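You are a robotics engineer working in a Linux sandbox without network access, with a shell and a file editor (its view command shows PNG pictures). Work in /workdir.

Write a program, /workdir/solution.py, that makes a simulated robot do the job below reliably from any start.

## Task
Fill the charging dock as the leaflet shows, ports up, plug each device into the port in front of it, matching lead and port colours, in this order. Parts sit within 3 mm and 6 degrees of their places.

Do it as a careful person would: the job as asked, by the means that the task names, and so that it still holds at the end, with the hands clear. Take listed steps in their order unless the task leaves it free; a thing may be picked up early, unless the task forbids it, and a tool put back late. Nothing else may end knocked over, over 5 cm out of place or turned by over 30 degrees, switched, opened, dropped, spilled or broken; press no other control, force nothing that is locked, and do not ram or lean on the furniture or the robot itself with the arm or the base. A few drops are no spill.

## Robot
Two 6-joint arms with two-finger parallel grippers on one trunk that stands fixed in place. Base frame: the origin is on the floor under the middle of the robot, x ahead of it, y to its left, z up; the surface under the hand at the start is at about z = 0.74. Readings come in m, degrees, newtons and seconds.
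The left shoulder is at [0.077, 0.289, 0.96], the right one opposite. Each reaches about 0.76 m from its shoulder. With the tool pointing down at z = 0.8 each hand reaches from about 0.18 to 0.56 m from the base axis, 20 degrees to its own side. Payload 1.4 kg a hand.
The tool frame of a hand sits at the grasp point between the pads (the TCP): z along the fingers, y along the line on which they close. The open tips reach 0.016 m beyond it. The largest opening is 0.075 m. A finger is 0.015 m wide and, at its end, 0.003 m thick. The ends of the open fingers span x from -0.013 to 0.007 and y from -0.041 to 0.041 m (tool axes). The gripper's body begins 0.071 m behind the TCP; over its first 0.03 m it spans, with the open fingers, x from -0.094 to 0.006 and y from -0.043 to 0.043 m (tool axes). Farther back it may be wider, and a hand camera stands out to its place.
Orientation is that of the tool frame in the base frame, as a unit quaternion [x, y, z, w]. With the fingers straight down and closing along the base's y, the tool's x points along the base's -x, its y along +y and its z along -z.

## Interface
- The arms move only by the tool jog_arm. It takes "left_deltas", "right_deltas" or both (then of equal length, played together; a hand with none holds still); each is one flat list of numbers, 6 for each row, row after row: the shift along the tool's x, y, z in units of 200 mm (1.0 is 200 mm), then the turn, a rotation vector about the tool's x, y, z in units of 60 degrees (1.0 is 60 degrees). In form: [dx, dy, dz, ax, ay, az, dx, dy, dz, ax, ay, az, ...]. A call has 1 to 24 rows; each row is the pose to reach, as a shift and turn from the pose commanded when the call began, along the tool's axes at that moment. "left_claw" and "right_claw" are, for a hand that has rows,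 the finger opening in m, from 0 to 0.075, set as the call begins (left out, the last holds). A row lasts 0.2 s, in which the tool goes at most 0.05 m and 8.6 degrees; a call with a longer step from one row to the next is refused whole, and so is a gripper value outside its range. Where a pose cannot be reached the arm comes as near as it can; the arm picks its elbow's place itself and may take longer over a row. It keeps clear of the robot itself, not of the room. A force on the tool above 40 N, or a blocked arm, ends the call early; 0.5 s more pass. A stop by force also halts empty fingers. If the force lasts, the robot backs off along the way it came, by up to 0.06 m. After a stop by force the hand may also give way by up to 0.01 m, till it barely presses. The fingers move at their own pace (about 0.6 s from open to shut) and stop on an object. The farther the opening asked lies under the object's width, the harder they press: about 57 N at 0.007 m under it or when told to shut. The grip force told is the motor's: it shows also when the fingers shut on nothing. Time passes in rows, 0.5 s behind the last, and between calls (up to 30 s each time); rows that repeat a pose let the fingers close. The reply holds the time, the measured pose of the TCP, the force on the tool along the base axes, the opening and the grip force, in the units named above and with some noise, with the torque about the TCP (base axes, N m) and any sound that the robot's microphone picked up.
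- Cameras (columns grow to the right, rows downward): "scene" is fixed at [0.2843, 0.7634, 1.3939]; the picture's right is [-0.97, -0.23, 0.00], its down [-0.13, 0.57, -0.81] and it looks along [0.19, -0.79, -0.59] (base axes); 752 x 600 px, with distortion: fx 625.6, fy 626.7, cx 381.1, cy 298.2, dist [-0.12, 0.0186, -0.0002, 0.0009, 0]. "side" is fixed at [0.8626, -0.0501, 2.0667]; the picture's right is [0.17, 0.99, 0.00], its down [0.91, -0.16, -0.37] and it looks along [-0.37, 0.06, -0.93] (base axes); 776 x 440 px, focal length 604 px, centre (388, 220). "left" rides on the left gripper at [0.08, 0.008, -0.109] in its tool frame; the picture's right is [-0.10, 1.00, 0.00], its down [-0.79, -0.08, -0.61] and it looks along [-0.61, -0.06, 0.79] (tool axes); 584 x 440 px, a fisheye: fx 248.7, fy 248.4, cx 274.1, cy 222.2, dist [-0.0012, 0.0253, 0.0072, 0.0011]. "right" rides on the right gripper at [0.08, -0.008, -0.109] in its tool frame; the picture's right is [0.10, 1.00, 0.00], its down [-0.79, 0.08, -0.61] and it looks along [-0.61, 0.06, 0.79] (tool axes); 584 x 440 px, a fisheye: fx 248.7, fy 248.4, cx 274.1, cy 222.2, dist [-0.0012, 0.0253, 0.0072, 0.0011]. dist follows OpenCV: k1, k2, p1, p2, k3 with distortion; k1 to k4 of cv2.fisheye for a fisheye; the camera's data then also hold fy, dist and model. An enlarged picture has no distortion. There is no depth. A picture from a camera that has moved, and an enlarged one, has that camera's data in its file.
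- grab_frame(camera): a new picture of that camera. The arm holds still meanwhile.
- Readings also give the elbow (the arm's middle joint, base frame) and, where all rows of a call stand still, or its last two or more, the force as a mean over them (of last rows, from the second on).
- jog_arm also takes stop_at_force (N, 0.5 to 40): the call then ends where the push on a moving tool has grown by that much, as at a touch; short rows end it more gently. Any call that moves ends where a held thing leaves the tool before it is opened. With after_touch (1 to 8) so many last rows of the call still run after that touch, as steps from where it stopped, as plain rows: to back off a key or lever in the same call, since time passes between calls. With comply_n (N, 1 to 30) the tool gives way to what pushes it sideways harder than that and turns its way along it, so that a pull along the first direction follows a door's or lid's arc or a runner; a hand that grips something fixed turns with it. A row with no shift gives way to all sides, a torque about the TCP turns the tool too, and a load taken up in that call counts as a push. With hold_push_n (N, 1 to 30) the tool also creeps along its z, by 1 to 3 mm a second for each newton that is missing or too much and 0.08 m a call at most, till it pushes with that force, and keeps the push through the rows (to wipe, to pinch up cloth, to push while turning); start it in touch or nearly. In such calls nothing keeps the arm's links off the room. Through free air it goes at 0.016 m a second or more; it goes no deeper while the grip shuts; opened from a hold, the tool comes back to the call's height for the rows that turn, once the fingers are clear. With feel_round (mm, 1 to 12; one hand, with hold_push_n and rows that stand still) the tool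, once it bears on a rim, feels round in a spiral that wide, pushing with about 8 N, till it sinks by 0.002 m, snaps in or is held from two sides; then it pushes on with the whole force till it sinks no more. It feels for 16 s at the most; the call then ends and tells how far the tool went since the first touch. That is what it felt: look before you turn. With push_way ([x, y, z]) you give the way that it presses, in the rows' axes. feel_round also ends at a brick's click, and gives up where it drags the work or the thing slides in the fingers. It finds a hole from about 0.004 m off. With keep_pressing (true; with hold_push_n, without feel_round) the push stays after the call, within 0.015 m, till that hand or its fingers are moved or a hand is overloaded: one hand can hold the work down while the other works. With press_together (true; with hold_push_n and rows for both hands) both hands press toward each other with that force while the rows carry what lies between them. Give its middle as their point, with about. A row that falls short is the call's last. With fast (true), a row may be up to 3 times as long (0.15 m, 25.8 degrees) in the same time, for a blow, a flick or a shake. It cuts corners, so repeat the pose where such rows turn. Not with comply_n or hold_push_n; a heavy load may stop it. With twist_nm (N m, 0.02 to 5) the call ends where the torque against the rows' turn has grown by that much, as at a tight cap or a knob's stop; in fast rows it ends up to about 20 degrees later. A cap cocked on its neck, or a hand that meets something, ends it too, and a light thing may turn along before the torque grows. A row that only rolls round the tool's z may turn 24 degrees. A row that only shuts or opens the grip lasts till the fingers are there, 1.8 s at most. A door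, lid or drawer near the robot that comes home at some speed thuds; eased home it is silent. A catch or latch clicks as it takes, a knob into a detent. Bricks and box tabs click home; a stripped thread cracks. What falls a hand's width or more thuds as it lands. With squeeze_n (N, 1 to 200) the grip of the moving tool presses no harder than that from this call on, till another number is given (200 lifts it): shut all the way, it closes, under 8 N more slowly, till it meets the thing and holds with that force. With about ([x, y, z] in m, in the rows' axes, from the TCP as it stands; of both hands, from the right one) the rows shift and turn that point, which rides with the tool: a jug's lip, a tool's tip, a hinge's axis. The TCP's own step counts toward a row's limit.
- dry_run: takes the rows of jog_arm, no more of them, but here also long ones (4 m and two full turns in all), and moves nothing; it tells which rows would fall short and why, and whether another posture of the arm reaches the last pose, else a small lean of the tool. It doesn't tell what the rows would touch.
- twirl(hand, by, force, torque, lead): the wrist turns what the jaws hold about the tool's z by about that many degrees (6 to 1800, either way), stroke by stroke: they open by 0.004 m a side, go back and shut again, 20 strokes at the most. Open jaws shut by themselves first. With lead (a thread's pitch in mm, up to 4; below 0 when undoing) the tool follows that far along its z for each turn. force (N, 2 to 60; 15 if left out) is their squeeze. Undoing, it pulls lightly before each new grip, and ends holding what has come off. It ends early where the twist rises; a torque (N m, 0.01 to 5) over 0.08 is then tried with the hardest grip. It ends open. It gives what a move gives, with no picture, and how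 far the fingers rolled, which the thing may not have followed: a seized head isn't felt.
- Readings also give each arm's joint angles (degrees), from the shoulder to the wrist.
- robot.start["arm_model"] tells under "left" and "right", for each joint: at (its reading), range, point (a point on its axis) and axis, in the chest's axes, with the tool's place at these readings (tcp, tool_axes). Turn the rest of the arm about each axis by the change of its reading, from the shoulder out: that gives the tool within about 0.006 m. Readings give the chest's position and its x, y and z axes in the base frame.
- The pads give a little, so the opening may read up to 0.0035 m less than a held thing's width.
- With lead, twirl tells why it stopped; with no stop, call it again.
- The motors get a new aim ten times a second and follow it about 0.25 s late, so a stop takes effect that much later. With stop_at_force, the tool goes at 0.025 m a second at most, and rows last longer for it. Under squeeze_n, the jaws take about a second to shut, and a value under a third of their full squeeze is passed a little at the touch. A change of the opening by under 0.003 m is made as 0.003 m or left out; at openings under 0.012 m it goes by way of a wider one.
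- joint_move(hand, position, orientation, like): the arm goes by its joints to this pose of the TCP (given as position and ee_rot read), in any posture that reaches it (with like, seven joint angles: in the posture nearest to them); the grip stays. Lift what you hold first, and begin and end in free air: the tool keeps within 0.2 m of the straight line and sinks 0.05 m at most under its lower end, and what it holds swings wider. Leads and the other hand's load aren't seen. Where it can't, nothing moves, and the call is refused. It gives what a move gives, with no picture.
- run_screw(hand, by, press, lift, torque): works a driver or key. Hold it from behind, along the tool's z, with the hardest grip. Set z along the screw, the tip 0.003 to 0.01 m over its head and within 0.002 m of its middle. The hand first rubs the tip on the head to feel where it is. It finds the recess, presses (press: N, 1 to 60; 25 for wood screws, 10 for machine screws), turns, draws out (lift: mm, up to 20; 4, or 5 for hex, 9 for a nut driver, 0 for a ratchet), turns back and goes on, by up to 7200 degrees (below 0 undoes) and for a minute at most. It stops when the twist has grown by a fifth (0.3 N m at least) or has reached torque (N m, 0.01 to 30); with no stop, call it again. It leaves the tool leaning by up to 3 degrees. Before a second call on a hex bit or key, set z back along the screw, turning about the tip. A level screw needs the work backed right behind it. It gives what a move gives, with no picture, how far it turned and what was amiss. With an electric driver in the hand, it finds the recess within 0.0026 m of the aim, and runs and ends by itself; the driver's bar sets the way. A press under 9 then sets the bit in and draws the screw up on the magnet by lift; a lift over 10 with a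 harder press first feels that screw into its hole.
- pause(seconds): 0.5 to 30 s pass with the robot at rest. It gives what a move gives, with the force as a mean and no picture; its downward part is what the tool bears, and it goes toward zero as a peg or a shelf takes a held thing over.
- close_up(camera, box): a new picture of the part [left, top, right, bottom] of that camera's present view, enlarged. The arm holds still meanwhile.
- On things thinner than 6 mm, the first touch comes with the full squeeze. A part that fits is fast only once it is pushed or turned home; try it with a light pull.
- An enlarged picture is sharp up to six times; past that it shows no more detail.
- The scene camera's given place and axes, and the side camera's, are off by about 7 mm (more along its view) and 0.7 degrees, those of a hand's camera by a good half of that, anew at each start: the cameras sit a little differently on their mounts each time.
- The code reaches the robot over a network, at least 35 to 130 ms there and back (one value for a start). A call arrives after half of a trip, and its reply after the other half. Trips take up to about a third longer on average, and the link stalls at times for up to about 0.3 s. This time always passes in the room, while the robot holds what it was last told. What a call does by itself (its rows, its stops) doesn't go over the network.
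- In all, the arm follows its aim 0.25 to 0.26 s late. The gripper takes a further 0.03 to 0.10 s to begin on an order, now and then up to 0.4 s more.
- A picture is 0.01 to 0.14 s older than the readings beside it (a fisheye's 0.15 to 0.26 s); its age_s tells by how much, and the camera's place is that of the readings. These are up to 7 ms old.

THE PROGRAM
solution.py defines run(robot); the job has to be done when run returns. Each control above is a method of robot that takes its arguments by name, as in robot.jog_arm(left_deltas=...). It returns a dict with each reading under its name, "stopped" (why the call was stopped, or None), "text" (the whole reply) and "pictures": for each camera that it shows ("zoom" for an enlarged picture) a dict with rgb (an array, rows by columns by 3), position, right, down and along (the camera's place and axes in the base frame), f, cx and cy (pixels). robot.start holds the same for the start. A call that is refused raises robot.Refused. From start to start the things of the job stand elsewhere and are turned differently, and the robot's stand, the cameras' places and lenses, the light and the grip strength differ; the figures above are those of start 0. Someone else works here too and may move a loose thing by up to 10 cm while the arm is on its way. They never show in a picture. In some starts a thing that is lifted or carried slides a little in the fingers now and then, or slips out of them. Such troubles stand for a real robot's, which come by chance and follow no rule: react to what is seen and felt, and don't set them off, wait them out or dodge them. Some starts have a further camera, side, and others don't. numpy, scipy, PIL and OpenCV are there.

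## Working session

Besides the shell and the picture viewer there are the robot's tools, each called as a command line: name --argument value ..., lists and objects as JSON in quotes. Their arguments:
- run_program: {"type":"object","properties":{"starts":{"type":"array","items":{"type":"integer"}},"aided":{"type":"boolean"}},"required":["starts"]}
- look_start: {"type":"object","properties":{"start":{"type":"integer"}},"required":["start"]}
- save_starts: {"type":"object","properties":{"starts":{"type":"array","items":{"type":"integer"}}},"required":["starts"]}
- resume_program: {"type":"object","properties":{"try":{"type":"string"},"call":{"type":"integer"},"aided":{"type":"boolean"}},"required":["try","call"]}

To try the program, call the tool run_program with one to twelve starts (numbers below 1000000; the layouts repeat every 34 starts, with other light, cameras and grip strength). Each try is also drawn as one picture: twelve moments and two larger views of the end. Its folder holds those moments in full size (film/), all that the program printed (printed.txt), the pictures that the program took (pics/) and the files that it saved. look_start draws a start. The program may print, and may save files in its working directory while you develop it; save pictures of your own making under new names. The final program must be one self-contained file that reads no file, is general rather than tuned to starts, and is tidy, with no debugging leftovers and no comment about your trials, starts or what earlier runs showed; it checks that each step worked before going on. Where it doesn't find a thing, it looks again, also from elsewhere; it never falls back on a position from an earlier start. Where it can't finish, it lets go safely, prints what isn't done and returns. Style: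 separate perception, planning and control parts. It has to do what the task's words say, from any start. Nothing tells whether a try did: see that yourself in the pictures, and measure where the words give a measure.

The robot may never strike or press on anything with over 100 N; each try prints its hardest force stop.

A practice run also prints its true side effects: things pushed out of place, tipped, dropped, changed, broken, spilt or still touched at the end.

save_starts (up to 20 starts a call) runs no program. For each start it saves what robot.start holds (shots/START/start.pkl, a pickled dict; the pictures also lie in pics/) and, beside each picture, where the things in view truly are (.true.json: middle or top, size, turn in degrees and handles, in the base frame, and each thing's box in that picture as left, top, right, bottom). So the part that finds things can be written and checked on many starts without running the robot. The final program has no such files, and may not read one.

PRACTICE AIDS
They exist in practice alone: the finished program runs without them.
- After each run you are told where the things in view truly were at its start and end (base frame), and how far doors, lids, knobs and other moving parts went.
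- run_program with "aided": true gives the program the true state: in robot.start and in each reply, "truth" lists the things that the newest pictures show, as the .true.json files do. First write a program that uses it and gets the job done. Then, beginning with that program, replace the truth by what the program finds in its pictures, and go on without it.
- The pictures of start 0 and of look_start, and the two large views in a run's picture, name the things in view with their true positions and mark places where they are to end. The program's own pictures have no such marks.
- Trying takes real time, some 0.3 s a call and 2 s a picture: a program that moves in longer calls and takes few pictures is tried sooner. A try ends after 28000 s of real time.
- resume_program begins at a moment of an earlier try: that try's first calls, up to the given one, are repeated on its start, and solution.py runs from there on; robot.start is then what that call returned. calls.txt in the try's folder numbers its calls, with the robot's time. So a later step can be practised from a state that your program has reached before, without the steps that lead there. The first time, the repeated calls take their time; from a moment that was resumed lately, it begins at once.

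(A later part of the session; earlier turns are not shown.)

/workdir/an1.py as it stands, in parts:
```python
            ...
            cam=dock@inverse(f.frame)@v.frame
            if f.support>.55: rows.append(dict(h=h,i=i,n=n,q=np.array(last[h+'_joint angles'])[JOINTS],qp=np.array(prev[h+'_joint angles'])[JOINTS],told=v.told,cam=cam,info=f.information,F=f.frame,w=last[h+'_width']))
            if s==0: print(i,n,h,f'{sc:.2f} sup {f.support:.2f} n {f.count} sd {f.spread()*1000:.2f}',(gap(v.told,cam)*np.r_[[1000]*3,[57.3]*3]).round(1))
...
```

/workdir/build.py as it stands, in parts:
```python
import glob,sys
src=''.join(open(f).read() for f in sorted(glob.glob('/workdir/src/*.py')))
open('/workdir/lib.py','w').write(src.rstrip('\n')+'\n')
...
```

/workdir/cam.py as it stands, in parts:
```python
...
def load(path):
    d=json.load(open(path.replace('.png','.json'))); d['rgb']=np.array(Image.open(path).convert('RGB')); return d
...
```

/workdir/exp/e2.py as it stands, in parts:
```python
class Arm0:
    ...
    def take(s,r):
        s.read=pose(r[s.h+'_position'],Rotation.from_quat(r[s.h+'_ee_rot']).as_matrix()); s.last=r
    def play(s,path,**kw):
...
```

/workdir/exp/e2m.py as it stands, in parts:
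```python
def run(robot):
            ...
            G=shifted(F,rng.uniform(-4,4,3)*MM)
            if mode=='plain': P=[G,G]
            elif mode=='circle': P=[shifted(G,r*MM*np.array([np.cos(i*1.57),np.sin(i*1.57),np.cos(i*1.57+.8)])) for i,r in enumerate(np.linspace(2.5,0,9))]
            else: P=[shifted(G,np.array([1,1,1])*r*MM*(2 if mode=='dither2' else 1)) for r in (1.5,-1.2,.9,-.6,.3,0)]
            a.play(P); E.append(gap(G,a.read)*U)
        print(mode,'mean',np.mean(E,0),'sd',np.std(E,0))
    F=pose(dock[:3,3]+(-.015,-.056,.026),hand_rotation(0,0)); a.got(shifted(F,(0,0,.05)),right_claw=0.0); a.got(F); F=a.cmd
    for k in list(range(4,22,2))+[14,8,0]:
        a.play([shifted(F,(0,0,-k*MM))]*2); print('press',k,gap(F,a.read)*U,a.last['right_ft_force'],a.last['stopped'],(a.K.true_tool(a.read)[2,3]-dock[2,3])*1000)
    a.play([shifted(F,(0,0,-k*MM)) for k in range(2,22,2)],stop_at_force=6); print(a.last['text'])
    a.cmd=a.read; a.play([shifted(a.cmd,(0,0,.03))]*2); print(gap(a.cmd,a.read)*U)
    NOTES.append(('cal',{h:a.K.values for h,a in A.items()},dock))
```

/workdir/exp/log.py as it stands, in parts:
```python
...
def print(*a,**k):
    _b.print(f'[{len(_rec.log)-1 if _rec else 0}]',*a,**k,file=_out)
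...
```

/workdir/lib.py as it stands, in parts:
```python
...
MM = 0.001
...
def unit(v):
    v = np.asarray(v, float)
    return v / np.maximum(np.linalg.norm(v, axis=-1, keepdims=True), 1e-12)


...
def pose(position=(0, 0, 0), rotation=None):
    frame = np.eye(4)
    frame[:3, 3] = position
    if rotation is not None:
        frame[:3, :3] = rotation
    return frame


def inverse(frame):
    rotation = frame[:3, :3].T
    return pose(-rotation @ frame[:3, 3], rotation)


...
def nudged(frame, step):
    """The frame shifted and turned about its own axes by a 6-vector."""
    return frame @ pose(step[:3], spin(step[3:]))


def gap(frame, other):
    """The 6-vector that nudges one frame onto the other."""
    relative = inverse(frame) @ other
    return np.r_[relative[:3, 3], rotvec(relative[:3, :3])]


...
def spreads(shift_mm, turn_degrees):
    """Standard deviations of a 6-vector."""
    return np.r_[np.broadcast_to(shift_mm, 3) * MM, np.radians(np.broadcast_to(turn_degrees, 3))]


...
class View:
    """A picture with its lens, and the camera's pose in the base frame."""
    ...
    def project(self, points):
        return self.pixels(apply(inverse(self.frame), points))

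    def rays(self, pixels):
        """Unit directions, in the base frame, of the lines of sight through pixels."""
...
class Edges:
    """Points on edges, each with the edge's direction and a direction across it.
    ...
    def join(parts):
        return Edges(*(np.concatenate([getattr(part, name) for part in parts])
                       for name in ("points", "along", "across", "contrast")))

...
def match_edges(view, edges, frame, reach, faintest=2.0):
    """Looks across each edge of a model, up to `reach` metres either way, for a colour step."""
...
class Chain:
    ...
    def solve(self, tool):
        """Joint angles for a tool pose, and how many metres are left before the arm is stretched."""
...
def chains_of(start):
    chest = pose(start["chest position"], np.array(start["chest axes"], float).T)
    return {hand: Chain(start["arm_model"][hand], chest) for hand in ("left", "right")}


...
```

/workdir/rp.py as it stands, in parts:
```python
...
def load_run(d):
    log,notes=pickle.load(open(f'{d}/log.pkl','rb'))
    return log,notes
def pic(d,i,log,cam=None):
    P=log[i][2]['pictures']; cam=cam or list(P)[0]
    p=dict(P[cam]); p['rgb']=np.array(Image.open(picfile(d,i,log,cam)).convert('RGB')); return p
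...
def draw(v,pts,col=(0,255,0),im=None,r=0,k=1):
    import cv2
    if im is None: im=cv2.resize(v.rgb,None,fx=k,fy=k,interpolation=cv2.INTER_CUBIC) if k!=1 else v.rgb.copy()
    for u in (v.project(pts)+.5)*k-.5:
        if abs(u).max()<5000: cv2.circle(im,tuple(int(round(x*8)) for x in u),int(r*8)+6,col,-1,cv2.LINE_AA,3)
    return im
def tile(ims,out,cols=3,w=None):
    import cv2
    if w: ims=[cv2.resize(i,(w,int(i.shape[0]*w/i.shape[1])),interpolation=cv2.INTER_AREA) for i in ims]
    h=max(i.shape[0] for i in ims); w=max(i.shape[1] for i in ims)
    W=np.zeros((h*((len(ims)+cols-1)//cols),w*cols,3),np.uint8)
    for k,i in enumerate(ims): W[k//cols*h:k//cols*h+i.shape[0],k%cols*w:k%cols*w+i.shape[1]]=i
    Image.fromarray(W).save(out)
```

```bash
cd /workdir && cat > /tmp/a.py <<'E'
import sys; sys.path.insert(0,'/workdir')
from rp import *
from lib import *
np.set_printoptions(linewidth=200,suppress=True,precision=1)
U=np.r_[[1000]*3,[57.3]*3]
for s in (2,9):
    log,notes=load_run(f'runs/007_start{s}')
    r=log[0][2]
    rd=lambda r,h:pose(r[h+'_position'],Rotation.from_quat(r[h+'_ee_rot']).as_matrix())
    cmd={h:rd(r,h) for h in('left','right')}
    for i,(n,kw,r) in enumerate(log):
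        if n=='jog_arm':
            for h in cmd:
                if h+'_deltas' in kw:
                    d=np.array(kw[h+'_deltas']).reshape(-1,6)[-1]*np.r_[[.2]*3,[np.radians(60)]*3]
                    cmd[h]=nudged(cmd[h],d)
                    g=gap(cmd[h],rd(r,h))*U
                    if np.abs(g[:3]).max()>4 and i<128: print(s,i,h,g,cmd[h][:3,3]*1000,np.array(r[h+'_joint angles']),r[h+'_ft_force'],r['text'][r['text'].find('chest axes'):][70:300].replace('\n','|'))
E
python3 /tmp/a.py; sed -n 1,12p runs/007_start2/out.txt
```

```text
2 3 right [-0.2  0.  20.2  0.1 -0.  -0. ] [ 257.1 -463.9 1055.4] [-33.9   5.1   0.   86.7  87.8  90.6 -33.8] [-4.5, 2.8, -4.2] 
2 4 right [ 1.7 -0.8 20.3  0.3  0.1  0.3] [ 200. -500. 1020.] [-47.6  -0.3   0.  100.5  79.6  90.3 -47.3] [1.3, -2.3, 1.8] 
2 39 right [ 6.9  1.1 18.4 -0.1  0.3 -0.2] [320.8  91.  936.3] [ 57.3  40.5   0.   63.4  61.9 101.8  38.9] [-2.8, -3.8, -1.1] 
2 41 right [ 4.  -1.1 19.   0.6 -0.2  0.1] [345.5 -26.  935.8] [43.2 29.3  0.  81.2 60.8 93.  16.3] [2.1, 3.9, 0.9] 
2 43 right [ 5.6 -1.6 18.5  0.  -0.1 -0.1] [465.1 -91.  932.6] [ 28.3  36.7   0.   70.4  59.8 104.1  46.4] [-3.9, -2.4, -0.3] 
2 45 right [14.6 -0.7 15.1  0.1  0.1 -0.3] [344.4  36.2 950. ] [ 55.2  16.4   0.  102.4  27.7 111.7  28.8] [0.9, 3.1, 0.0] 
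2 47 right [ 7.9 -1.2 18.9 -0.  -0.5 -0.2] [ 361.3 -131.8  967.1] [ 31.4   6.3   0.  105.7  48.5 102.8  31.8] [3.3, 1.4, 0.0] 
2 49 right [ 4.  -2.2 19.3  0.4 -0.3  0.2] [ 380.9 -182.4  939.3] [18.8 17.5  0.  97.1 57.5 93.5 21.8] [-2.7, -0.6, -1.0] 
2 51 right [ 3.7  0.  19.2  0.4 -0.2 -0.1] [ 351.9 -227.2  986.1] [12.8  8.7  0.  97.4 67.1 93.  20.8] [3.3, 0.2, 1.0] 
2 53 right [ 9.  -2.1 16.8 -0.1  0.3 -0.4] [331.  -67.1 937.7] [ 43.5   8.5   0.  110.1  40.4 104.4  32.6] [-1.7, -1.2, -0.4] 
2 55 right [ 8.7 -1.3 18.4  0.6  0.1  0.3] [ 312.5 -224.7  946.6] [ 16.8 -15.6   0.  131.7  37.2  91.3   1.8] [2.2, 1.1, 1.8] 
2 57 right [ 6.9  0.1 19.5  0.3 -0.2  0. ] [302.7 -78.7 971.2] [ 41.7   6.1   0.  104.3  53.5  82.  -26.9] [-3.5, -1.6, -1.1] 
2 59 right [ 5.2 -0.4 19.1 -0.1 -0.2 -0.3] [368.5  28.6 953.1] [ 47.1  39.8   0.   60.4  73.2 104.4  64.8] [0.6, -0.3, 1.7] 
2 61 right [15.8 -1.  13.3  0.1  0.3  0.1] [ 335.4 -289.7  987.5] [-16.1 -10.9   0.  122.2  53.8  46.6 -68.9] [1.6, -1.8, 0.6] 
2 63 right [12.8  0.6 16.3  0.   0.1 -0.3] [ 388.5 -293.3  966.4] [ -3.2  -7.9   0.  123.8  30.9  76.  -20.5] [-2.6, 0.1, -0.8] 
2 65 right [ 3.  -0.2 24.2 -0.2 -0.2 -0.1] [333.3  29.3 957.1] [ 51.2  40.2   0.   60.1  73.1  87.8 -17.3] [-3.1, -3.5, -1.0] 
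2 67 right [ 1.9 -0.9 20.1 -0.1  0.1 -0.3] [ 363.3 -226.5  973.1] [12.7 10.5  0.  98.3 62.5 91.8 11.7] [1.3, 0.4, -0.7] 
2 69 right [ 7.1 -1.2 19.9 -0.1  0.1 -0.5] [336.4 -71.8 999.1] [40.8  8.7  0.  95.9 54.8 98.7 21.6] [0.3, 0.5, 0.2] 
2 71 right [ 5.7 -0.9 19.9 -0.2 -0.2 -0.3] [ 306.4  -71.8 1019.1] [ 44.3   4.1   0.   96.3  59.2 100.   25. ] [2.9, 1.8, 1.5] 
2 72 right [-0.5 -1.9 18.8  0.2 -0.1  0.1] [ 200. -500. 1020.] [-47.5   0.1   0.   99.7  79.9  90.1 -47.4] [-0.3, 0.7, -1.1] 
2 80 right [-3.3  0.4 18.2 -0.3 -0.2 -0. ] [ 249.  -582.9  933.2] [-50.5  30.2   0.   82.8  72.9  94.3 -29.3] [-1.8, 1.5, 0.1] 
2 81 right [-3.3  0.4 18.2 -0.3 -0.2 -0. ] [ 249.  -582.9  933.2] [-50.5  30.2   0.   82.8  72.9  94.3 -29.3] [-1.5, 2.0, 0.0] 
2 83 right [-3.   0.  18.6  0.  -0.  -0.2] [ 249.  -582.9  933.2] [-50.4  30.2   0.   82.9  72.8  94.5 -29.3] [-0.2, 1.0, -1.0] 
2 85 right [-3.2 -0.4 18.7  0.  -0.  -0.1] [ 249.  -582.9  933.2] [-50.5  30.3   0.   82.8  72.9  94.5 -29.3] [1.3, -1.8, 0.0] 
2 86 right [ 0.4 -0.8 19.1  0.5  0.1  0.3] [ 200. -500. 1020.] [-47.4   0.    0.   99.9  79.9  90.3 -47. ] [2.3, -2.0, 0.8] 
2 108 right [ 8.1 -1.  19.  -0.1 -0.   0.1] [476.5 -47.4 939. ] [31.8 41.3  0.  62.  58.6 99.4 31.4] [-4.1, -3.5, -0.9] 
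2 115 right [ 8.  -0.8 20.8 -0.   0.1  0. ] [474.6 -49.  941.5] [31.7 41.   0.  62.4 58.7 99.4 31.3] [4.3, 4.9, 0.8] 
2 116 right [ 8.8 -1.4 20.9  0.   0.2  0.2] [473.2 -46.6 940.8] [32.  41.   0.  62.6 58.7 99.5 31.6] [5.7, 3.1, 1.1] 
2 117 right [ 8.9 -1.2 20.3  0.1  0.2  0.1] [474.  -50.9 937.2] [31.6 40.6  0.  64.  57.7 99.5 31.4] [5.3, 3.8, 0.4] 
2 118 right [ 7.  -1.3 18.  -0.1 -0.1  0.3] [477.7 -46.9 936.2] [31.7 41.7  0.  61.8 58.3 99.5 31.4] [-4.7, -2.7, -1.3] 
2 119 right [ 7.2 -1.4 19.2  0.  -0.   0.2] [475.9 -46.  938.4] [31.9 41.7  0.  61.6 58.8 99.5 31.5] [-0.3, -1.3, -1.2] 
2 120 right [ 6.8 -1.8 18.  -0.1 -0.   0.2] [477.6 -43.6 940.5] [32.  42.2  0.  59.8 59.8 99.5 31.6] [-3.7, -3.9, -0.7] 
2 121 right [ 8.1 -1.3 19.3  0.1  0.2  0.1] [475.6 -49.9 937.8] [31.6 41.1  0.  62.8 58.3 99.5 31.3] [4.1, 3.1, -0.3] 
2 122 right [ 6.5 -1.1 18.  -0.1 -0.   0.2] [476.6 -44.3 941.2] [32.  42.1  0.  59.9 59.8 99.5 31.7] [-4.1, -3.1, -1.2] 
2 123 right [ 6.6 -0.6 18.2 -0.1  0.1  0.2] [475.  -44.  938.8] [32.2 41.9  0.  60.9 59.2 99.6 31.8] [1.2, 0.2, 1.0] 
2 124 right [ 5.7 -1.5 17.7  0.1 -0.1  0.2] [478.  -50.5 935.9] [31.3 41.5  0.  62.  58.2 99.5 31. ] [-0.1, -0.7, 1.3] 
2 125 right [ 7.  -1.2 18.  -0.1 -0.   0.1] [474.1 -44.3 940.5] [32.2 41.5  0.  61.1 59.4 99.6 31.9] [-2.9, -2.2, -0.8] 
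2 126 right [ 6.6 -1.1 18.8  0.1 -0.   0.2] [479.3 -46.2 938.3] [31.7 42.6  0.  59.9 59.4 99.6 31.5] [1.0, 0.6, 1.0] 
2 127 right [ 6.6 -1.2 19.4  0.1 -0.   0.1] [476.6 -46.6 941.9] [31.8 41.9  0.  60.3 59.7 99.6 31.5] [2.4, 0.6, 1.2] 
9 3 right [-1.   0.5 17.8 -0.1 -0.3 -0. ] [ 324.6 -224.8 1047.8] [13.6 10.8  0.  81.2 87.5 89.8 13.6] [-2.6, -1.2, -1.2] 
9 4 right [ 0.2 -0.5 17.6  0.1  0.1  0.1] [ 200. -500. 1020.] [-47.4   0.1   0.   99.4  80.5  90.2 -47.2] [0.5, 0.2, -0.8] 
9 39 right [ 2.4  1.2 17.  -0.1 -0.1  0. ] [ 351.9 -327.2  986.1] [-5.4  7.5  0.  98.3 67.1 90.3  2.9] [-3.3, 0.9, -2.2] 
9 41 right [ 7.9  0.5 16.6  0.1 -0.1  0. ] [ 331.  -167.1  937.7] [ 28.4  -4.7   0.  124.   36.5  98.9  18.7] [1.2, 0.0, 0.5] 
9 43 right [ 7.7  0.5 16.2  0.2 -0.3 -0. ] [ 312.5 -324.7  946.6] [ -8.7 -17.4   0.  132.1  40.2  79.7 -21.4] [2.6, -0.3, 0.8] 
9 45 right [ 5.4  0.4 16.   0.6 -0.2  0. ] [ 302.7 -178.7  971.2] [ 25.4  -5.4   0.  114.7  57.3  78.  -42.9] [2.4, 2.1, 0.9] 
9 47 right [ 0.7  0.7 16.5 -0.2 -0.5 -0.2] [311.7 -25.4 966.3] [43.3 25.7  0.  79.2 72.6 93.2 55.5] [-1.9, -3.1, -1.3] 
9 49 right [13.   0.2 11.9  0.1  0.   0.2] [ 335.4 -389.7  987.5] [-35.9   4.    0.  107.   73.7  44.5 -96.7] [1.4, -2.0, 1.1] 
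9 51 right [ 9.7  0.2 14.1 -0.1 -0.3  0.2] [ 388.5 -393.3  966.4] [-23.1  -1.5   0.  116.3  37.8  65.7 -38.1] [-0.2, -1.2, -0.1] 
9 53 right [ 0.7 -0.7 16.3  0.2 -0.1 -0.1] [333.3 -70.7 957.1] [ 41.8  22.2   0.   86.1  65.6  87.1 -26.7] [-0.5, 0.1, 0.9] 
9 55 right [ 2.1 -0.1 16.3  0.  -0.  -0.1] [ 363.3 -326.5  973.1] [-4.7  8.5  0.  99.9 62.6 89.1 -5.3] [3.8, 0.0, 1.2] 
9 57 right [ 6.2 -0.3 15.6 -0.1 -0.2 -0.2] [ 336.4 -171.8  999.1] [ 25.3  -4.    0.  108.3  53.4  93.    7.5] [2.8, 1.1, 1.2] 
9 59 right [ 3.3  0.3 16.4 -0.3 -0.5 -0.2] [370.4 -69.9 995.3] [36.4 22.3  0.  77.2 67.9 97.  29.4] [-2.8, -2.7, -1.4] 
9 61 right [ 2.8  0.4 17.3  0.  -0.3 -0.2] [ 317.5 -136.1  990.5] [28.4  8.6  0.  96.  72.5 95.7 63.6] [2.7, 1.5, 0.7] 
9 63 right [ 4.6 -0.9 15.7  0.2  0.1  0.2] [ 430.6 -266.4  946.4] [ 5.  16.6  0.  96.3 50.2 88.6 -5.3] [-3.9, 0.0, -1.0] 
9 65 right [ 7.5 -0.4 15.8  0.2 -0.   0.1] [ 314.7 -241.3  974. ] [  6.9  -4.2   0.  113.2  67.6  66.1 -82.1] [0.3, -0.4, -0.5] 
9 67 right [ 4.5 -0.1 16.1  0.1 -0.3 -0.1] [ 436.6 -183.   997.5] [17.3 22.8  0.  76.2 65.9 91.3  4.5] [-2.1, -1.0, -0.8] 
9 69 right [ 6.9  0.7 15.8  0.1 -0.2  0.1] [ 355.6 -215.3  986.3] [ 15.   -5.2   0.  112.8  48.1  84.8 -11.6] [2.6, 0.5, 1.3] 
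9 71 right [ 6.   0.5 16.9 -0.1 -0.2 -0.1] [ 325.6 -215.3 1006.3] [ 16.6 -11.4   0.  113.7  53.3  85.3 -10.2] [1.5, -0.6, 0.0] 
9 72 right [ 0.3  1.1 16.8  0.2 -0.3  0.2] [ 200. -500. 1020.] [-47.3  -0.4   0.   99.7  80.4  89.9 -47.2] [-2.0, 1.6, -1.2] 
9 80 right [-1.6  1.7 16.  -0.1 -0.2 -0. ] [ 246.  -589.5  932.2] [-51.1  28.9   0.   84.2  70.9  95.3 -29. ] [-1.6, 3.7, -0.7] 
9 81 right [-1.6  1.7 16.  -0.1 -0.2 -0. ] [ 246.  -589.5  932.2] [-51.1  28.9   0.   84.2  70.9  95.3 -29. ] [-1.8, 2.8, 0.3] 
9 83 right [-1.5  1.7 16.8 -0.2 -0.2 -0. ] [ 246.  -589.5  932.2] [-51.1  28.9   0.   84.4  70.7  95.2 -29.1] [1.1, -0.7, 0.6] 
9 85 right [-1.5  1.8 16.9 -0.2 -0.2 -0. ] [ 246.  -589.5  932.2] [-51.1  28.9   0.   84.4  70.7  95.2 -29.1] [-0.2, 0.6, -1.2] 
9 86 right [ 1.2 -0.1 16.9 -0.1 -0.1  0.1] [ 200. -500. 1020.] [-47.7  -0.1   0.   99.5  80.6  89.9 -47.6] [0.6, 0.4, -1.8] 
9 108 right [ 7.7 -0.7 14.3 -0.2 -0.1  0.1] [ 476.1 -145.5  941.1] [21.  27.3  0.  83.4 47.6 97.2 21.8] [-0.8, -1.2, 1.1] 
9 115 right [ 7.4  0.2 16.2 -0.  -0.   0. ] [ 474.2 -147.1  943.6] [21.  27.2  0.  83.4 48.  97.2 21.8] [-0.1, 0.9, -2.1] 
9 116 right [ 6.5 -0.  15.9 -0.  -0.   0. ] [ 472.8 -144.7  942.9] [21.3 27.2  0.  83.4 48.  97.3 22.1] [1.8, 0.9, -0.7] 
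9 117 right [ 6.7 -0.2 15.3  0.1 -0.   0.2] [ 473.6 -149.1  939.3] [20.7 27.   0.  84.4 47.1 97.3 21.7] [5.2, 3.5, 1.9] 
9 118 right [ 6.2 -0.4 14.6 -0.  -0.2  0.2] [ 477.3 -145.   938.3] [21.  27.9  0.  83.1 47.3 97.3 21.8] [-4.0, -1.5, -1.0] 
9 119 right [ 6.5  0.  16.1 -0.  -0.   0. ] [ 475.5 -144.2  940.5] [21.2 27.9  0.  83.  47.7 97.3 22. ] [2.0, 0.3, -0.2] 
9 120 right [ 5.8 -0.3 14.7 -0.1 -0.2  0.2] [ 477.1 -141.8  942.6] [21.4 28.1  0.  81.9 48.3 97.4 22.1] [-3.6, -2.3, -1.8] 
9 121 right [ 7.3 -0.4 15.9  0.2  0.1  0.2] [ 475.2 -148.   939.9] [20.8 27.4  0.  83.7 47.5 97.3 21.8] [4.2, 2.6, 0.7] 
9 122 right [ 6.4 -0.6 14.2 -0.1 -0.2  0.2] [ 476.2 -142.4  943.3] [21.4 27.7  0.  82.3 48.3 97.4 22.2] [-2.8, -1.6, -0.4] 
9 123 right [ 6.9 -0.3 15.2  0.  -0.   0.3] [ 474.6 -142.1  940.9] [21.5 27.6  0.  83.1 47.8 97.5 22.4] [5.1, 2.4, 1.9] 
9 124 right [ 6.5  0.2 15.5  0.2 -0.1  0.2] [ 477.6 -148.7  937.9] [20.7 28.   0.  83.3 47.2 97.4 21.6] [-1.6, 0.7, -1.2] 
9 125 right [ 6.3 -0.1 15.  -0.  -0.1  0.2] [ 473.7 -142.4  942.5] [21.5 27.3  0.  83.  48.  97.5 22.4] [1.1, -0.4, 2.0] 
9 126 right [ 6.2 -0.7 15.2  0.1 -0.1  0.2] [ 478.9 -144.4  940.3] [21.  28.4  0.  81.9 48.1 97.5 22. ] [0.0, 0.0, 0.2] 
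9 127 right [ 5.9  0.1 15.3  0.1 -0.2  0.2] [ 476.2 -144.8  944. ] [21.2 27.8  0.  82.1 48.5 97.5 22. ] [-2.9, -1.6, -0.8] 
[111] still [ 8.05 -0.97 18.99 -0.13 -0.01  0.06]
[112] still [ 8.05 -0.97 18.99 -0.13 -0.01  0.06]
[113] still [ 8.05 -0.97 18.99 -0.13 -0.01  0.06]
[114] still [ 8.05 -0.97 18.99 -0.13 -0.01  0.06]
[122] plain mean [ 7.65 -1.29 19.3  -0.01  0.08  0.16] sd [0.85 0.26 1.16 0.09 0.13 0.06]
[130] dither2 mean [ 6.59 -1.14 18.21  0.05 -0.03  0.17] sd [0.42 0.26 0.7  0.11 0.07 0.06]
[138] dither1 mean [ 7.19 -1.22 19.07  0.14  0.01  0.19] sd [0.54 0.19 0.63 0.05 0.08 0.08]
[146] circle mean [ 7.47 -1.13 19.29  0.13  0.05  0.2 ] sd [0.83 0.47 0.61 0.11 0.1  0.06]
[149] press 4 [ 0.31  0.06 13.07 -0.13 -0.22  0.02] [0.0, -0.7, 13.9] None 12.918617640051867
[150] press 6 [ 0.72  0.45 13.58 -0.13  0.01 -0.09] [1.4, -0.2, 16.3] None 12.424057884436902
[151] press 8 [ 1.13  0.93 13.99 -0.13  0.01 -0.09] [5.7, 1.9, 19.4] None 12.017368760686931
[152] press 10 [ 1.02  0.52 14.48 -0.36  0.24 -0.09] [2.3, 0.3, 20.8] None 11.520067562974967
```

```bash
cd /workdir && cat > /tmp/a.py <<'E'
import sys; sys.path.insert(0,'/workdir')
from rp import *
from lib import *
for s in (2,9,0):
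    log,notes=load_run(f'runs/007_start{s}')
    for i,(n,kw,r) in enumerate(log[:5]):
        print(s,i,n,{k:len(v) for k,v in kw.items()},r['t'],r['left_position'],r['right_position'],r['right_ft_force'])
    print(log[3][2]['text'][-500:])
E
python3 /tmp/a.py; head -8 runs/007_start2/calls.txt
```

```text
2 0 start {} 0.0 [0.3109, 0.1218, 0.9681] [0.2571, -0.4639, 1.0254] [0.3, -1.1, 0.6]
2 1 jog_arm {'left_deltas': 18} 1.3 [0.3112, 0.1229, 0.9977] [0.2571, -0.4641, 1.0254] [0.4, -0.9, 0.7]
2 2 jog_arm {'left_deltas': 78} 4.5 [0.1989, 0.4983, 1.0199] [0.2571, -0.464, 1.0254] [1.1, -1.0, 1.6]
2 3 jog_arm {'right_deltas': 18} 5.3 [0.199, 0.4983, 1.0199] [0.2573, -0.4641, 1.0352] [-4.5, 2.8, -4.2]
2 4 jog_arm {'right_deltas': 24} 6.7 [0.199, 0.4982, 1.0199] [0.1983, -0.5008, 0.9997] [1.3, -2.3, 1.8]

right_moment: [-0.03, -0.02, -0.05]
right_width: 0.0749
right_finger_force: 0.0
right_joint angles: [-33.9, 5.1, 0.0, 86.7, 87.8, 90.6, -33.8]
right_elbow: [0.096, -0.3239, 1.2229]
right hand out of reach, approached as far as the arm can: row 1 (row 1: joint 4 at its end (1 is at the shoulder); short by 0.02 m and 0.0 degrees)
right joints allow a turn about the tool's z of: [160.0, -80.0]
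chest position: [-0.0001, 0.0001, 0.9599]
chest axes: [[1.0, 0.0, 0.0], [0.0, 1.0, 0.0], [0.0, 0.0, 1.0]]
9 0 start {} 0.0 [0.2819, 0.4348, 0.9683] [0.3246, -0.2248, 1.0178] [-0.9, 0.1, 0.0]
9 1 jog_arm {'left_deltas': 18} 1.3 [0.2816, 0.4348, 0.9976] [0.3247, -0.2247, 1.0178] [0.9, 0.3, 0.7]
9 2 jog_arm {'left_deltas': 30} 2.8 [0.1996, 0.5004, 1.0186] [0.3247, -0.2247, 1.0178] [0.1, -0.7, 1.1]
9 3 jog_arm {'right_deltas': 18} 3.6 [0.1997, 0.5004, 1.0186] [0.3256, -0.2242, 1.03] [-2.6, -1.2, -1.2]
9 4 jog_arm {'right_deltas': 60} 6.1 [0.1997, 0.5003, 1.0186] [0.1998, -0.5005, 1.0024] [0.5, 0.2, -0.8]
1.2]
right_moment: [0.0, -0.07, 0.03]
right_width: 0.075
right_finger_force: 0.0
right_joint angles: [13.6, 10.8, 0.0, 81.2, 87.5, 89.8, 13.6]
right_elbow: [0.1281, -0.284, 1.2189]
right hand out of reach, approached as far as the arm can: row 1 (row 1: joint 4 at its end (1 is at the shoulder); short by 0.017 m and 0.0 degrees)
right joints allow a turn about the tool's z of: [110.0, -140.0]
chest position: [0.0001, 0.0001, 0.9599]
chest axes: [[1.0, 0.0, 0.0], [0.0, 1.0, 0.0], [0.0, 0.0, 1.0]]
0 0 start {} 0.0 [0.3175, 0.103, 0.9684] [0.2979, -0.1511, 0.9681] [-0.5, -0.1, 0.2]
0 1 jog_arm {'left_deltas': 18} 1.4 [0.3178, 0.1036, 0.9978] [0.298, -0.1511, 0.9682] [0.8, -0.2, 1.6]
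0 2 jog_arm {'left_deltas': 84} 4.8 [0.1987, 0.5006, 1.021] [0.298, -0.151, 0.9682] [0.4, 0.3, -0.5]
0 3 jog_arm {'right_deltas': 18} 6.1 [0.1987, 0.5005, 1.021] [0.2981, -0.151, 0.9985] [-3.3, -2.3, -1.3]
0 4 jog_arm {'right_deltas': 72} 9.1 [0.1988, 0.5004, 1.021] [0.1987, -0.5, 1.0188] [1.4, -0.7, -1.0]
ht_position: [0.2981, -0.151, 0.9985]
right_ee_rot: [0.0, 1.0, 0.003, 0.002]
right_ft_force: [-3.3, -2.3, -1.3]
right_mean force: [-3.27, -1.73, -1.45]
right_moment: [0.03, -0.05, 0.02]
right_width: 0.0751
right_finger_force: 0.0
right_joint angles: [27.7, 10.1, 0.0, 89.3, 80.2, 89.8, 27.7]
right_elbow: [0.1192, -0.2688, 1.2202]
right joints allow a turn about the tool's z of: [90.0, -150.0]
chest position: [0.0001, -0.0001, 0.9601]
chest axes: [[1.0, 0.0, 0.0], [0.0, 1.0, 0.0], [0.0, 0.0, 1.0]]
1 1.3 s jog_arm
2 4.5 s jog_arm
3 5.3 s jog_arm
4 6.7 s jog_arm
5 10.3 s jog_arm
6 10.3 s close_up
7 12.5 s jog_arm
8 12.6 s close_up
```

```bash
cd /workdir && cat > /tmp/a.py <<'E'
import sys; sys.path.insert(0,'/workdir')
from rp import *
from lib import *
d='runs/007_start0'
log,notes=load_run(d)
ims=[pic(d,n[2],log)['rgb'] for n in notes if n[0]=='finger']
tile(ims,'/tmp/f.png',2,584)
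ims=[pic(d,n[2],log)['rgb'] for n in notes if n[0] in('thing','rack')]
print(len(ims)); tile(ims,'/tmp/g.png',4,400)
print([n for n in notes if n[0]=='thing'][0][1])
print([ (t['name'],t['centre']) for t in log[0][2]['truth']])
E
python3 /tmp/a.py
```

```text
11
{'name': 'small phone', 'centre': [0.368, 0.118, 0.807], 'size': [0.01, 0.059, 0.124], 'yaw': -97.0, 'tilt': 0, 'foot_top_z': [0.745, 0.869]}
[('dock divider', [0.389, 0.297, 0.775]), ('dock divider', [0.384, 0.261, 0.775]), ('dock divider', [0.38, 0.225, 0.775]), ('dock divider', [0.376, 0.19, 0.775]), ('dock divider', [0.372, 0.154, 0.775]), ('small phone', [0.368, 0.118, 0.807]), ('big battery pack', [0.487, 0.314, 0.792]), ('slim battery pack', [0.602, 0.2, 0.786]), ('pocket speaker', [0.57, 0.378, 0.78]), ('short red lead', [0.239, -0.275, 0.742]), ('wide red plug', [0.268, -0.177, 0.744]), ('narrow red plug', [0.282, -0.19, 0.744]), ('short white lead', [0.605, -0.23, 0.742]), ('wide white plug', [0.583, -0.131, 0.744]), ('narrow white plug', [0.621, -0.131, 0.744]), ('short blue lead', [0.341, -0.258, 0.742])]
```

View /tmp/f.png

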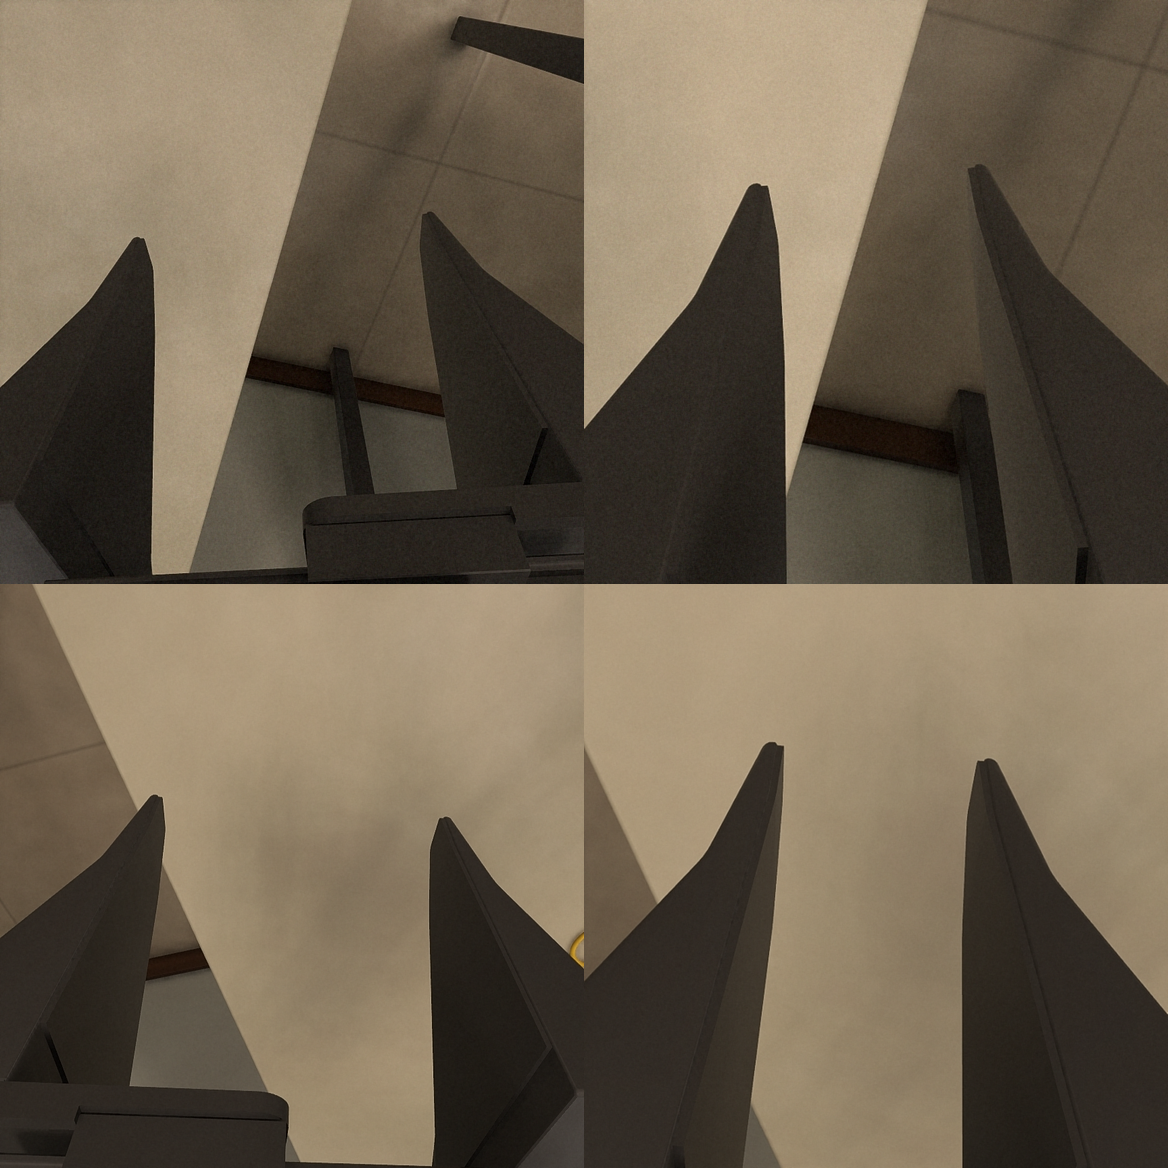

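View /tmp/g.png

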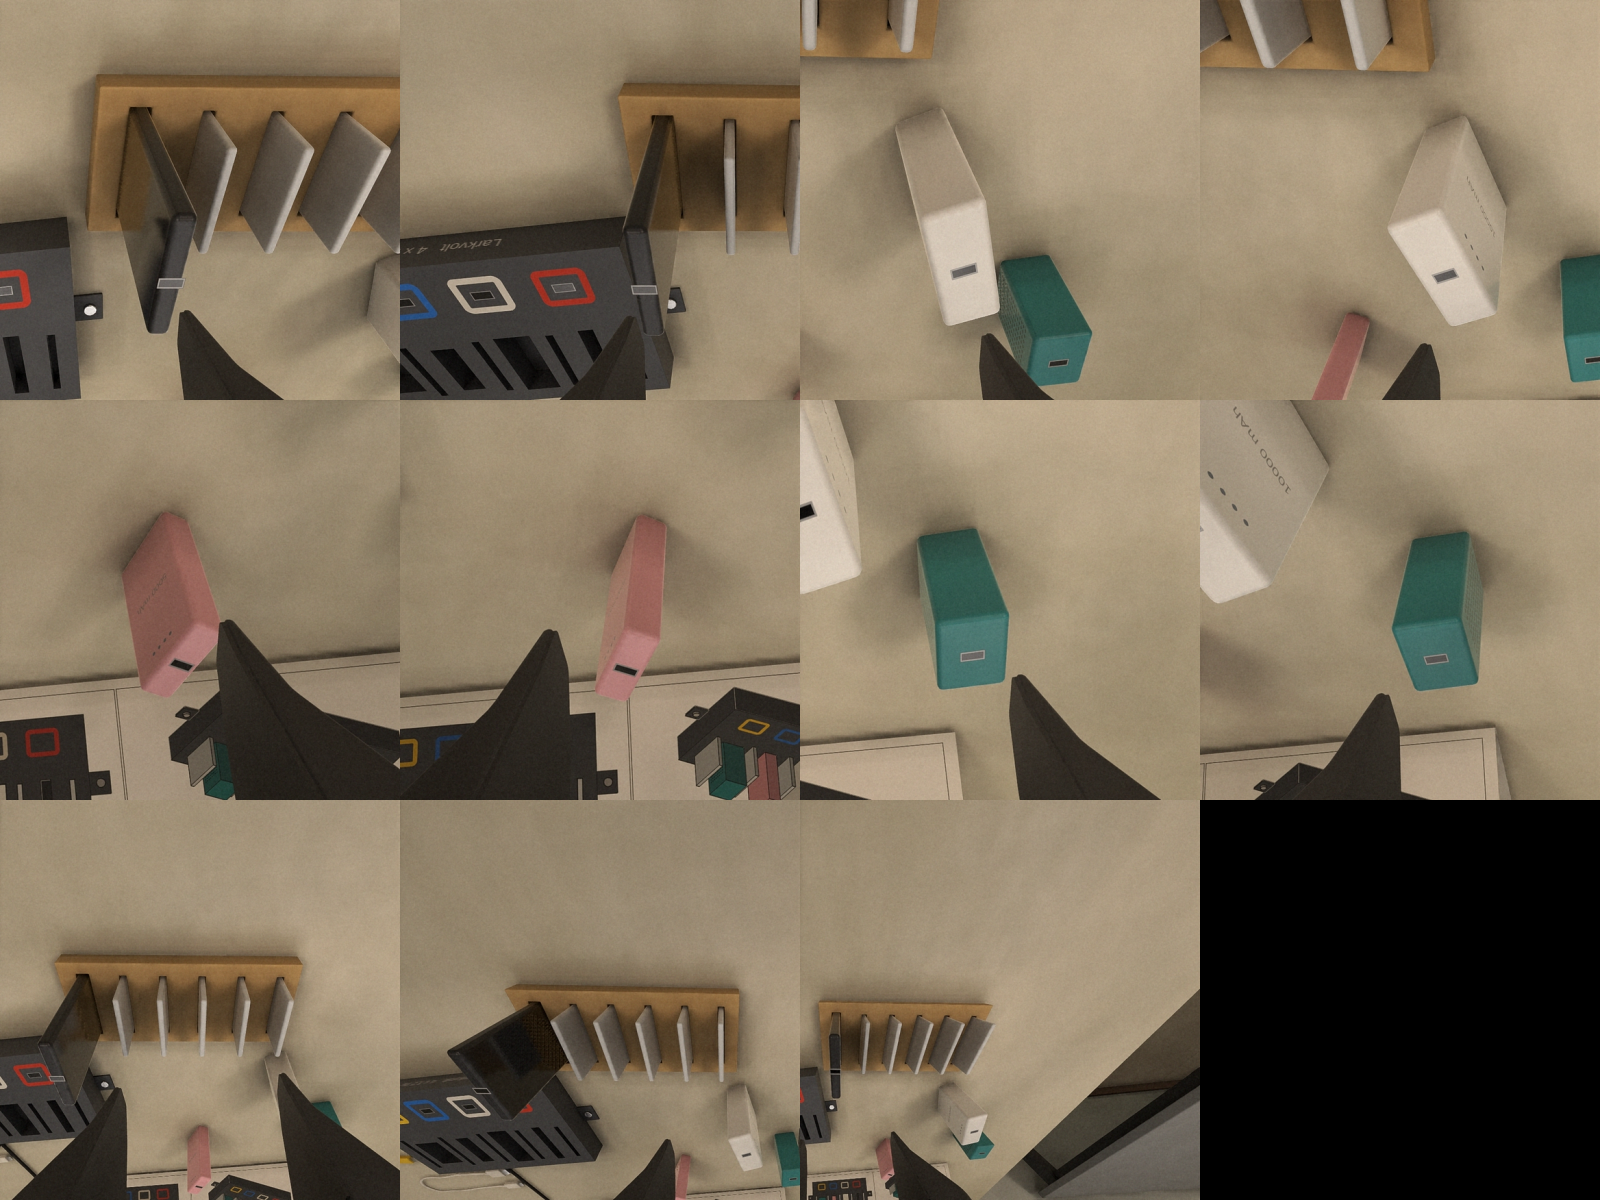

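```bash
cd /workdir && cat > an6.py <<'E'
from rp import *
from lib import *
np.set_printoptions(linewidth=200,suppress=True,precision=2)
V=[]
for s in (0,2,9,16,25,33):
    d=f'runs/007_start{s}'; log,notes=load_run(d)
    for n in notes:
        if n[0]=='finger':
            v=View(pic(d,n[2],log)); 
            h=n[1]; r=log[n[2]][2]; 
            ch=chains_of(log[0][2])[h]; m0=inverse(ch.tool)@View(pic(d,0,log,h)).told
            v.frame=n[4]; v.w=n[3]; v.key=(s,h); v.m0=m0; V.append(v)
v75,v30=V[2],V[3]
def tri(obs):
    A=np.zeros((3,3)); b=np.zeros(3)
    for v,sg,px in obs:
        r=v.rays([px])[0]*[1,sg,1]; e=v.frame[:3,3]*[1,sg,1]-[0,v.w/2,0]
        P=np.eye(3)-np.outer(r,r); A+=P; b+=P@e
    return np.linalg.solve(A,b)*1000
print('tip',tri([(v75,-1,(157,211)),(v75,1,(444,233)),(v30,-1,(188,159)),(v30,1,(404,175))]))
print('okink',tri([(v75,-1,(100,275)),(v75,1,(497,299)),(v30,-1,(122,271)),(v30,1,(472,294))]))
print('ikink',tri([(v75,-1,(165,244)),(v75,1,(431,266)),(v30,-1,(199,216)),(v30,1,(384,238))]))
def ony(v,sg,px):
    r=v.rays([px])[0]; e=v.frame[:3,3]; return (e+r*(sg*v.w/2-e[1])/r[1])*1000
for px in [(443,234),(431,266),(430,350),(432,450),(437,566)]: print(px,ony(v75,1,px))
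for px in [(163,212),(165,244),(152,350),(130,501)]: print(px,ony(v75,-1,px))
for px in [(448,240),(490,340),(548,465),(575,505),(510,575)]: print('near edge',px,ony(v75,1,px))
pickle.dump(V,open('/tmp/fing.pkl','wb'))
tile([cv2.convertScaleAbs(v30.rgb[120:400,80:500],alpha=2.2)],'/tmp/f.png',1,1260)
E
python3 an6.py
```

```text
tip [ 4.63  1.94 16.93]
okink [  6.2    7.62 -12.79]
ikink [-4.13 -0.21 13.33]
(443, 234) [ 7.34 37.55 12.33]
(431, 266) [-4.61 37.55 13.73]
(430, 350) [-20.08  37.55  -4.26]
(432, 450) [-35.01  37.55 -25.7 ]
(437, 566) [-48.48  37.55 -48.64]
(163, 212) [  4.84 -37.55  16.16]
(165, 244) [ -5.03 -37.55  15.29]
(152, 350) [-23.42 -37.55  -7.49]
(130, 501) [-43.46 -37.55 -38.34]
near edge (448, 240) [ 8.54 37.55  7.76]
near edge (490, 340) [  9.52  37.55 -29.19]
near edge (548, 465) [ 11.69  37.55 -58.17]
near edge (575, 505) [ 14.1   37.55 -65.79]
near edge (510, 575) [-11.81  37.55 -64.86]
```

View /tmp/f.png

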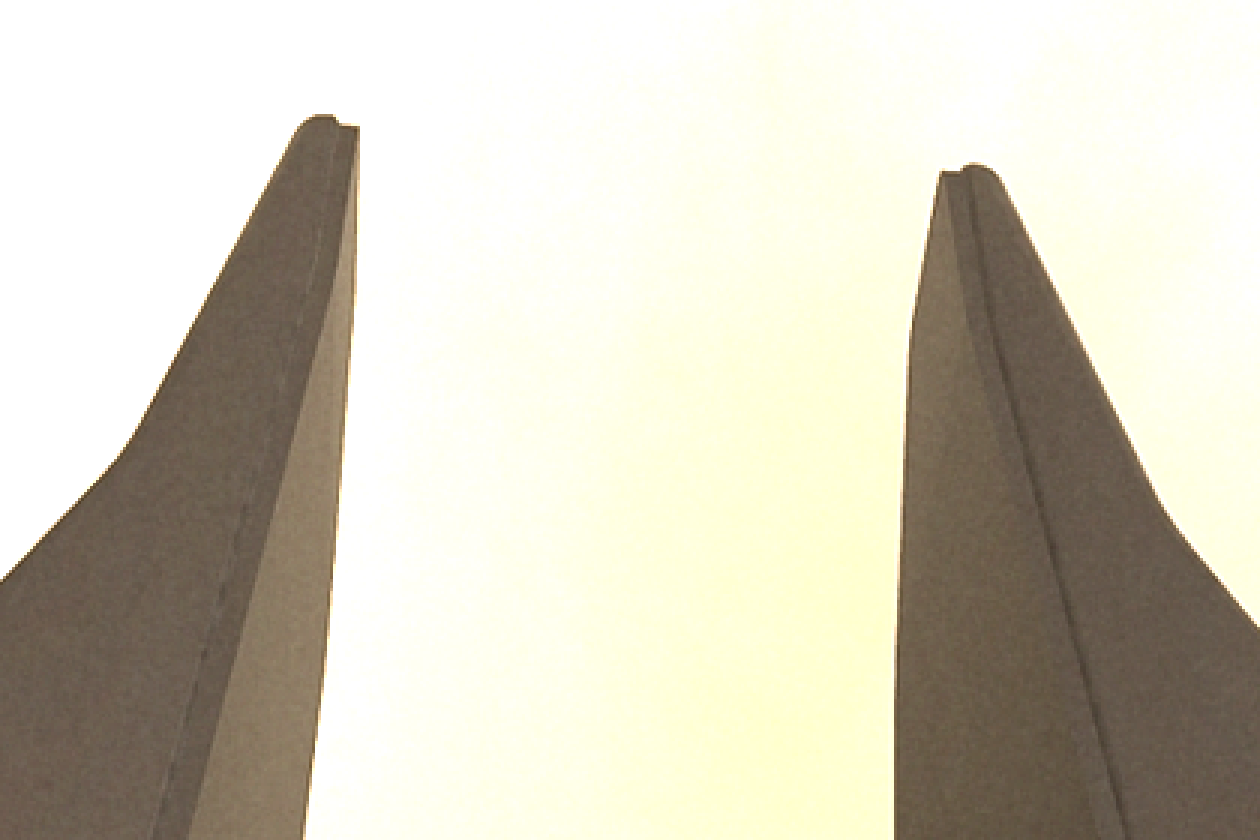

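```bash
cd /workdir && cat > an7.py <<'E'
from rp import *
from lib import *
np.set_printoptions(linewidth=200,suppress=True,precision=2)
V=pickle.load(open('/tmp/fing.pkl','rb'))
P0=np.array([(4.8,0,16),(-4.6,0,14),(-20,0,-4),(-35,0,-26),(4.6,3.2,15),(6.2,7.6,-12.8),(7,15,-30),(4.6,0.2,16.6),(4.6,2.4,16.9)],float)
SEG=[(0,1,-1),(1,2,-1),(2,3,-1),(4,5,1),(5,6,1),(7,8,0)]
def edges(P,w):
    parts=[]
    for sg in(-1,1):
        for a,b,o in SEG:
            A=(P[a]*MM+[0,w/2,0])*[1,sg,1]; B=(P[b]*MM+[0,w/2,0])*[1,sg,1]
            n=8 if o==0 else 16
            t=(np.arange(n)[:,None]+1.5)/(n+2)
            ac=(0,0,1) if o==0 else (0,o*sg,0)
            parts.append(Edges(A+t*(B-A),np.tile(unit(B-A),(n,1)),np.tile(ac,(n,1)).astype(float),np.tile(unit([1,1,1]),(n,1))))
    return Edges.join(parts)
keys=sorted({v.key for v in V}); base={v.key:v.frame for v in V}
x=np.r_[P0.ravel(),np.zeros(6*len(keys))]
S=spreads(1,.15)
def unpack(x): return x[:27].reshape(-1,3),{k:nudged(base[k],x[27+6*i:33+6*i]*S) for i,k in enumerate(keys)}
for reach in (2.5,1.5,.8,.5,.5):
    P,M=unpack(x); obs=[]
    for v in V:
        v.frame=M[v.key]; E=edges(P,v.w); m=match_edges(v,E,np.eye(4),reach*MM,faintest=8)
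        idx=[np.argmin(np.abs(E.points-p).sum(1)) for p in m.points]; obs.append((v,idx,m))
    def res(x):
        P,M=unpack(x); out=[]
        for v,idx,m in obs:
            v.frame=M[v.key]; out.append(np.sum((v.project(edges(P,v.w).points[idx])-m.pixels)*m.normals,1))
        return np.r_[np.concatenate(out),(P-P0).ravel()/2,P[:4,1]*10,x[27:]*2]
    r=least_squares(res,x,loss='soft_l1',f_scale=.5,max_nfev=6); x=r.x
    print(reach,np.median(abs(r.fun[:-100])),len(r.fun))
P,M=unpack(x); print(P)
for i,k in enumerate(keys): print(k,x[27+6*i:33+6*i]*S*np.r_[[1000]*3,[57.3]*3])
ims=[]
for v in V[2:4]:
    v.frame=M[v.key]; ims.append(draw(v,edges(P,v.w).points))
tile(ims,'/tmp/f.png',2)
E
time python3 an7.py
```

```text
2.5 0.5077325179212029 4124
1.5 0.21071460480474843 4112
0.8 0.13906044449838495 4092
0.5 0.11160530385706034 4087
0.5 0.11235579675506467 4110
[[  4.71   0.08  15.29]
 [ -5.08   0.01  14.94]
 [-17.7    0.02   0.91]
 [-34.68   1.15 -17.97]
 [  5.78   2.91  14.97]
 [  6.01   7.65 -12.38]
 [  6.23  14.87 -30.05]
 [  5.4    0.26  14.93]
 [  6.18   2.4   15.15]]
(0, 'left') [-0.14 -0.03 -0.21  0.05  0.07 -0.17]
(0, 'right') [ 0.14  0.15 -0.31  0.02 -0.07  0.16]
(2, 'left') [ 0.05  0.79 -0.46  0.   -0.02 -0.01]
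(2, 'right') [-0.1  -0.91  0.06 -0.03  0.03  0.09]
(9, 'left') [ 0.25 -0.62 -0.3   0.03 -0.19  0.33]
(9, 'right') [ 0.61  0.01  0.36 -0.05 -0.2   0.31]
(16, 'left') [-0.35 -0.97  0.65  0.06  0.02 -0.02]
(16, 'right') [ 0.08  0.48  0.2  -0.02  0.02  0.07]
(25, 'left') [-0.16  0.21  0.24  0.01  0.08 -0.1 ]
(25, 'right') [-0.57  0.82 -0.   -0.    0.08 -0.08]
(33, 'left') [-0.25  0.25  0.24 -0.07  0.17 -0.25]
(33, 'right') [ 0.09 -0.8  -0.16 -0.09  0.02  0.11]
real	0m19.557s
user	0m21.704s
sys	0m0.112s
```

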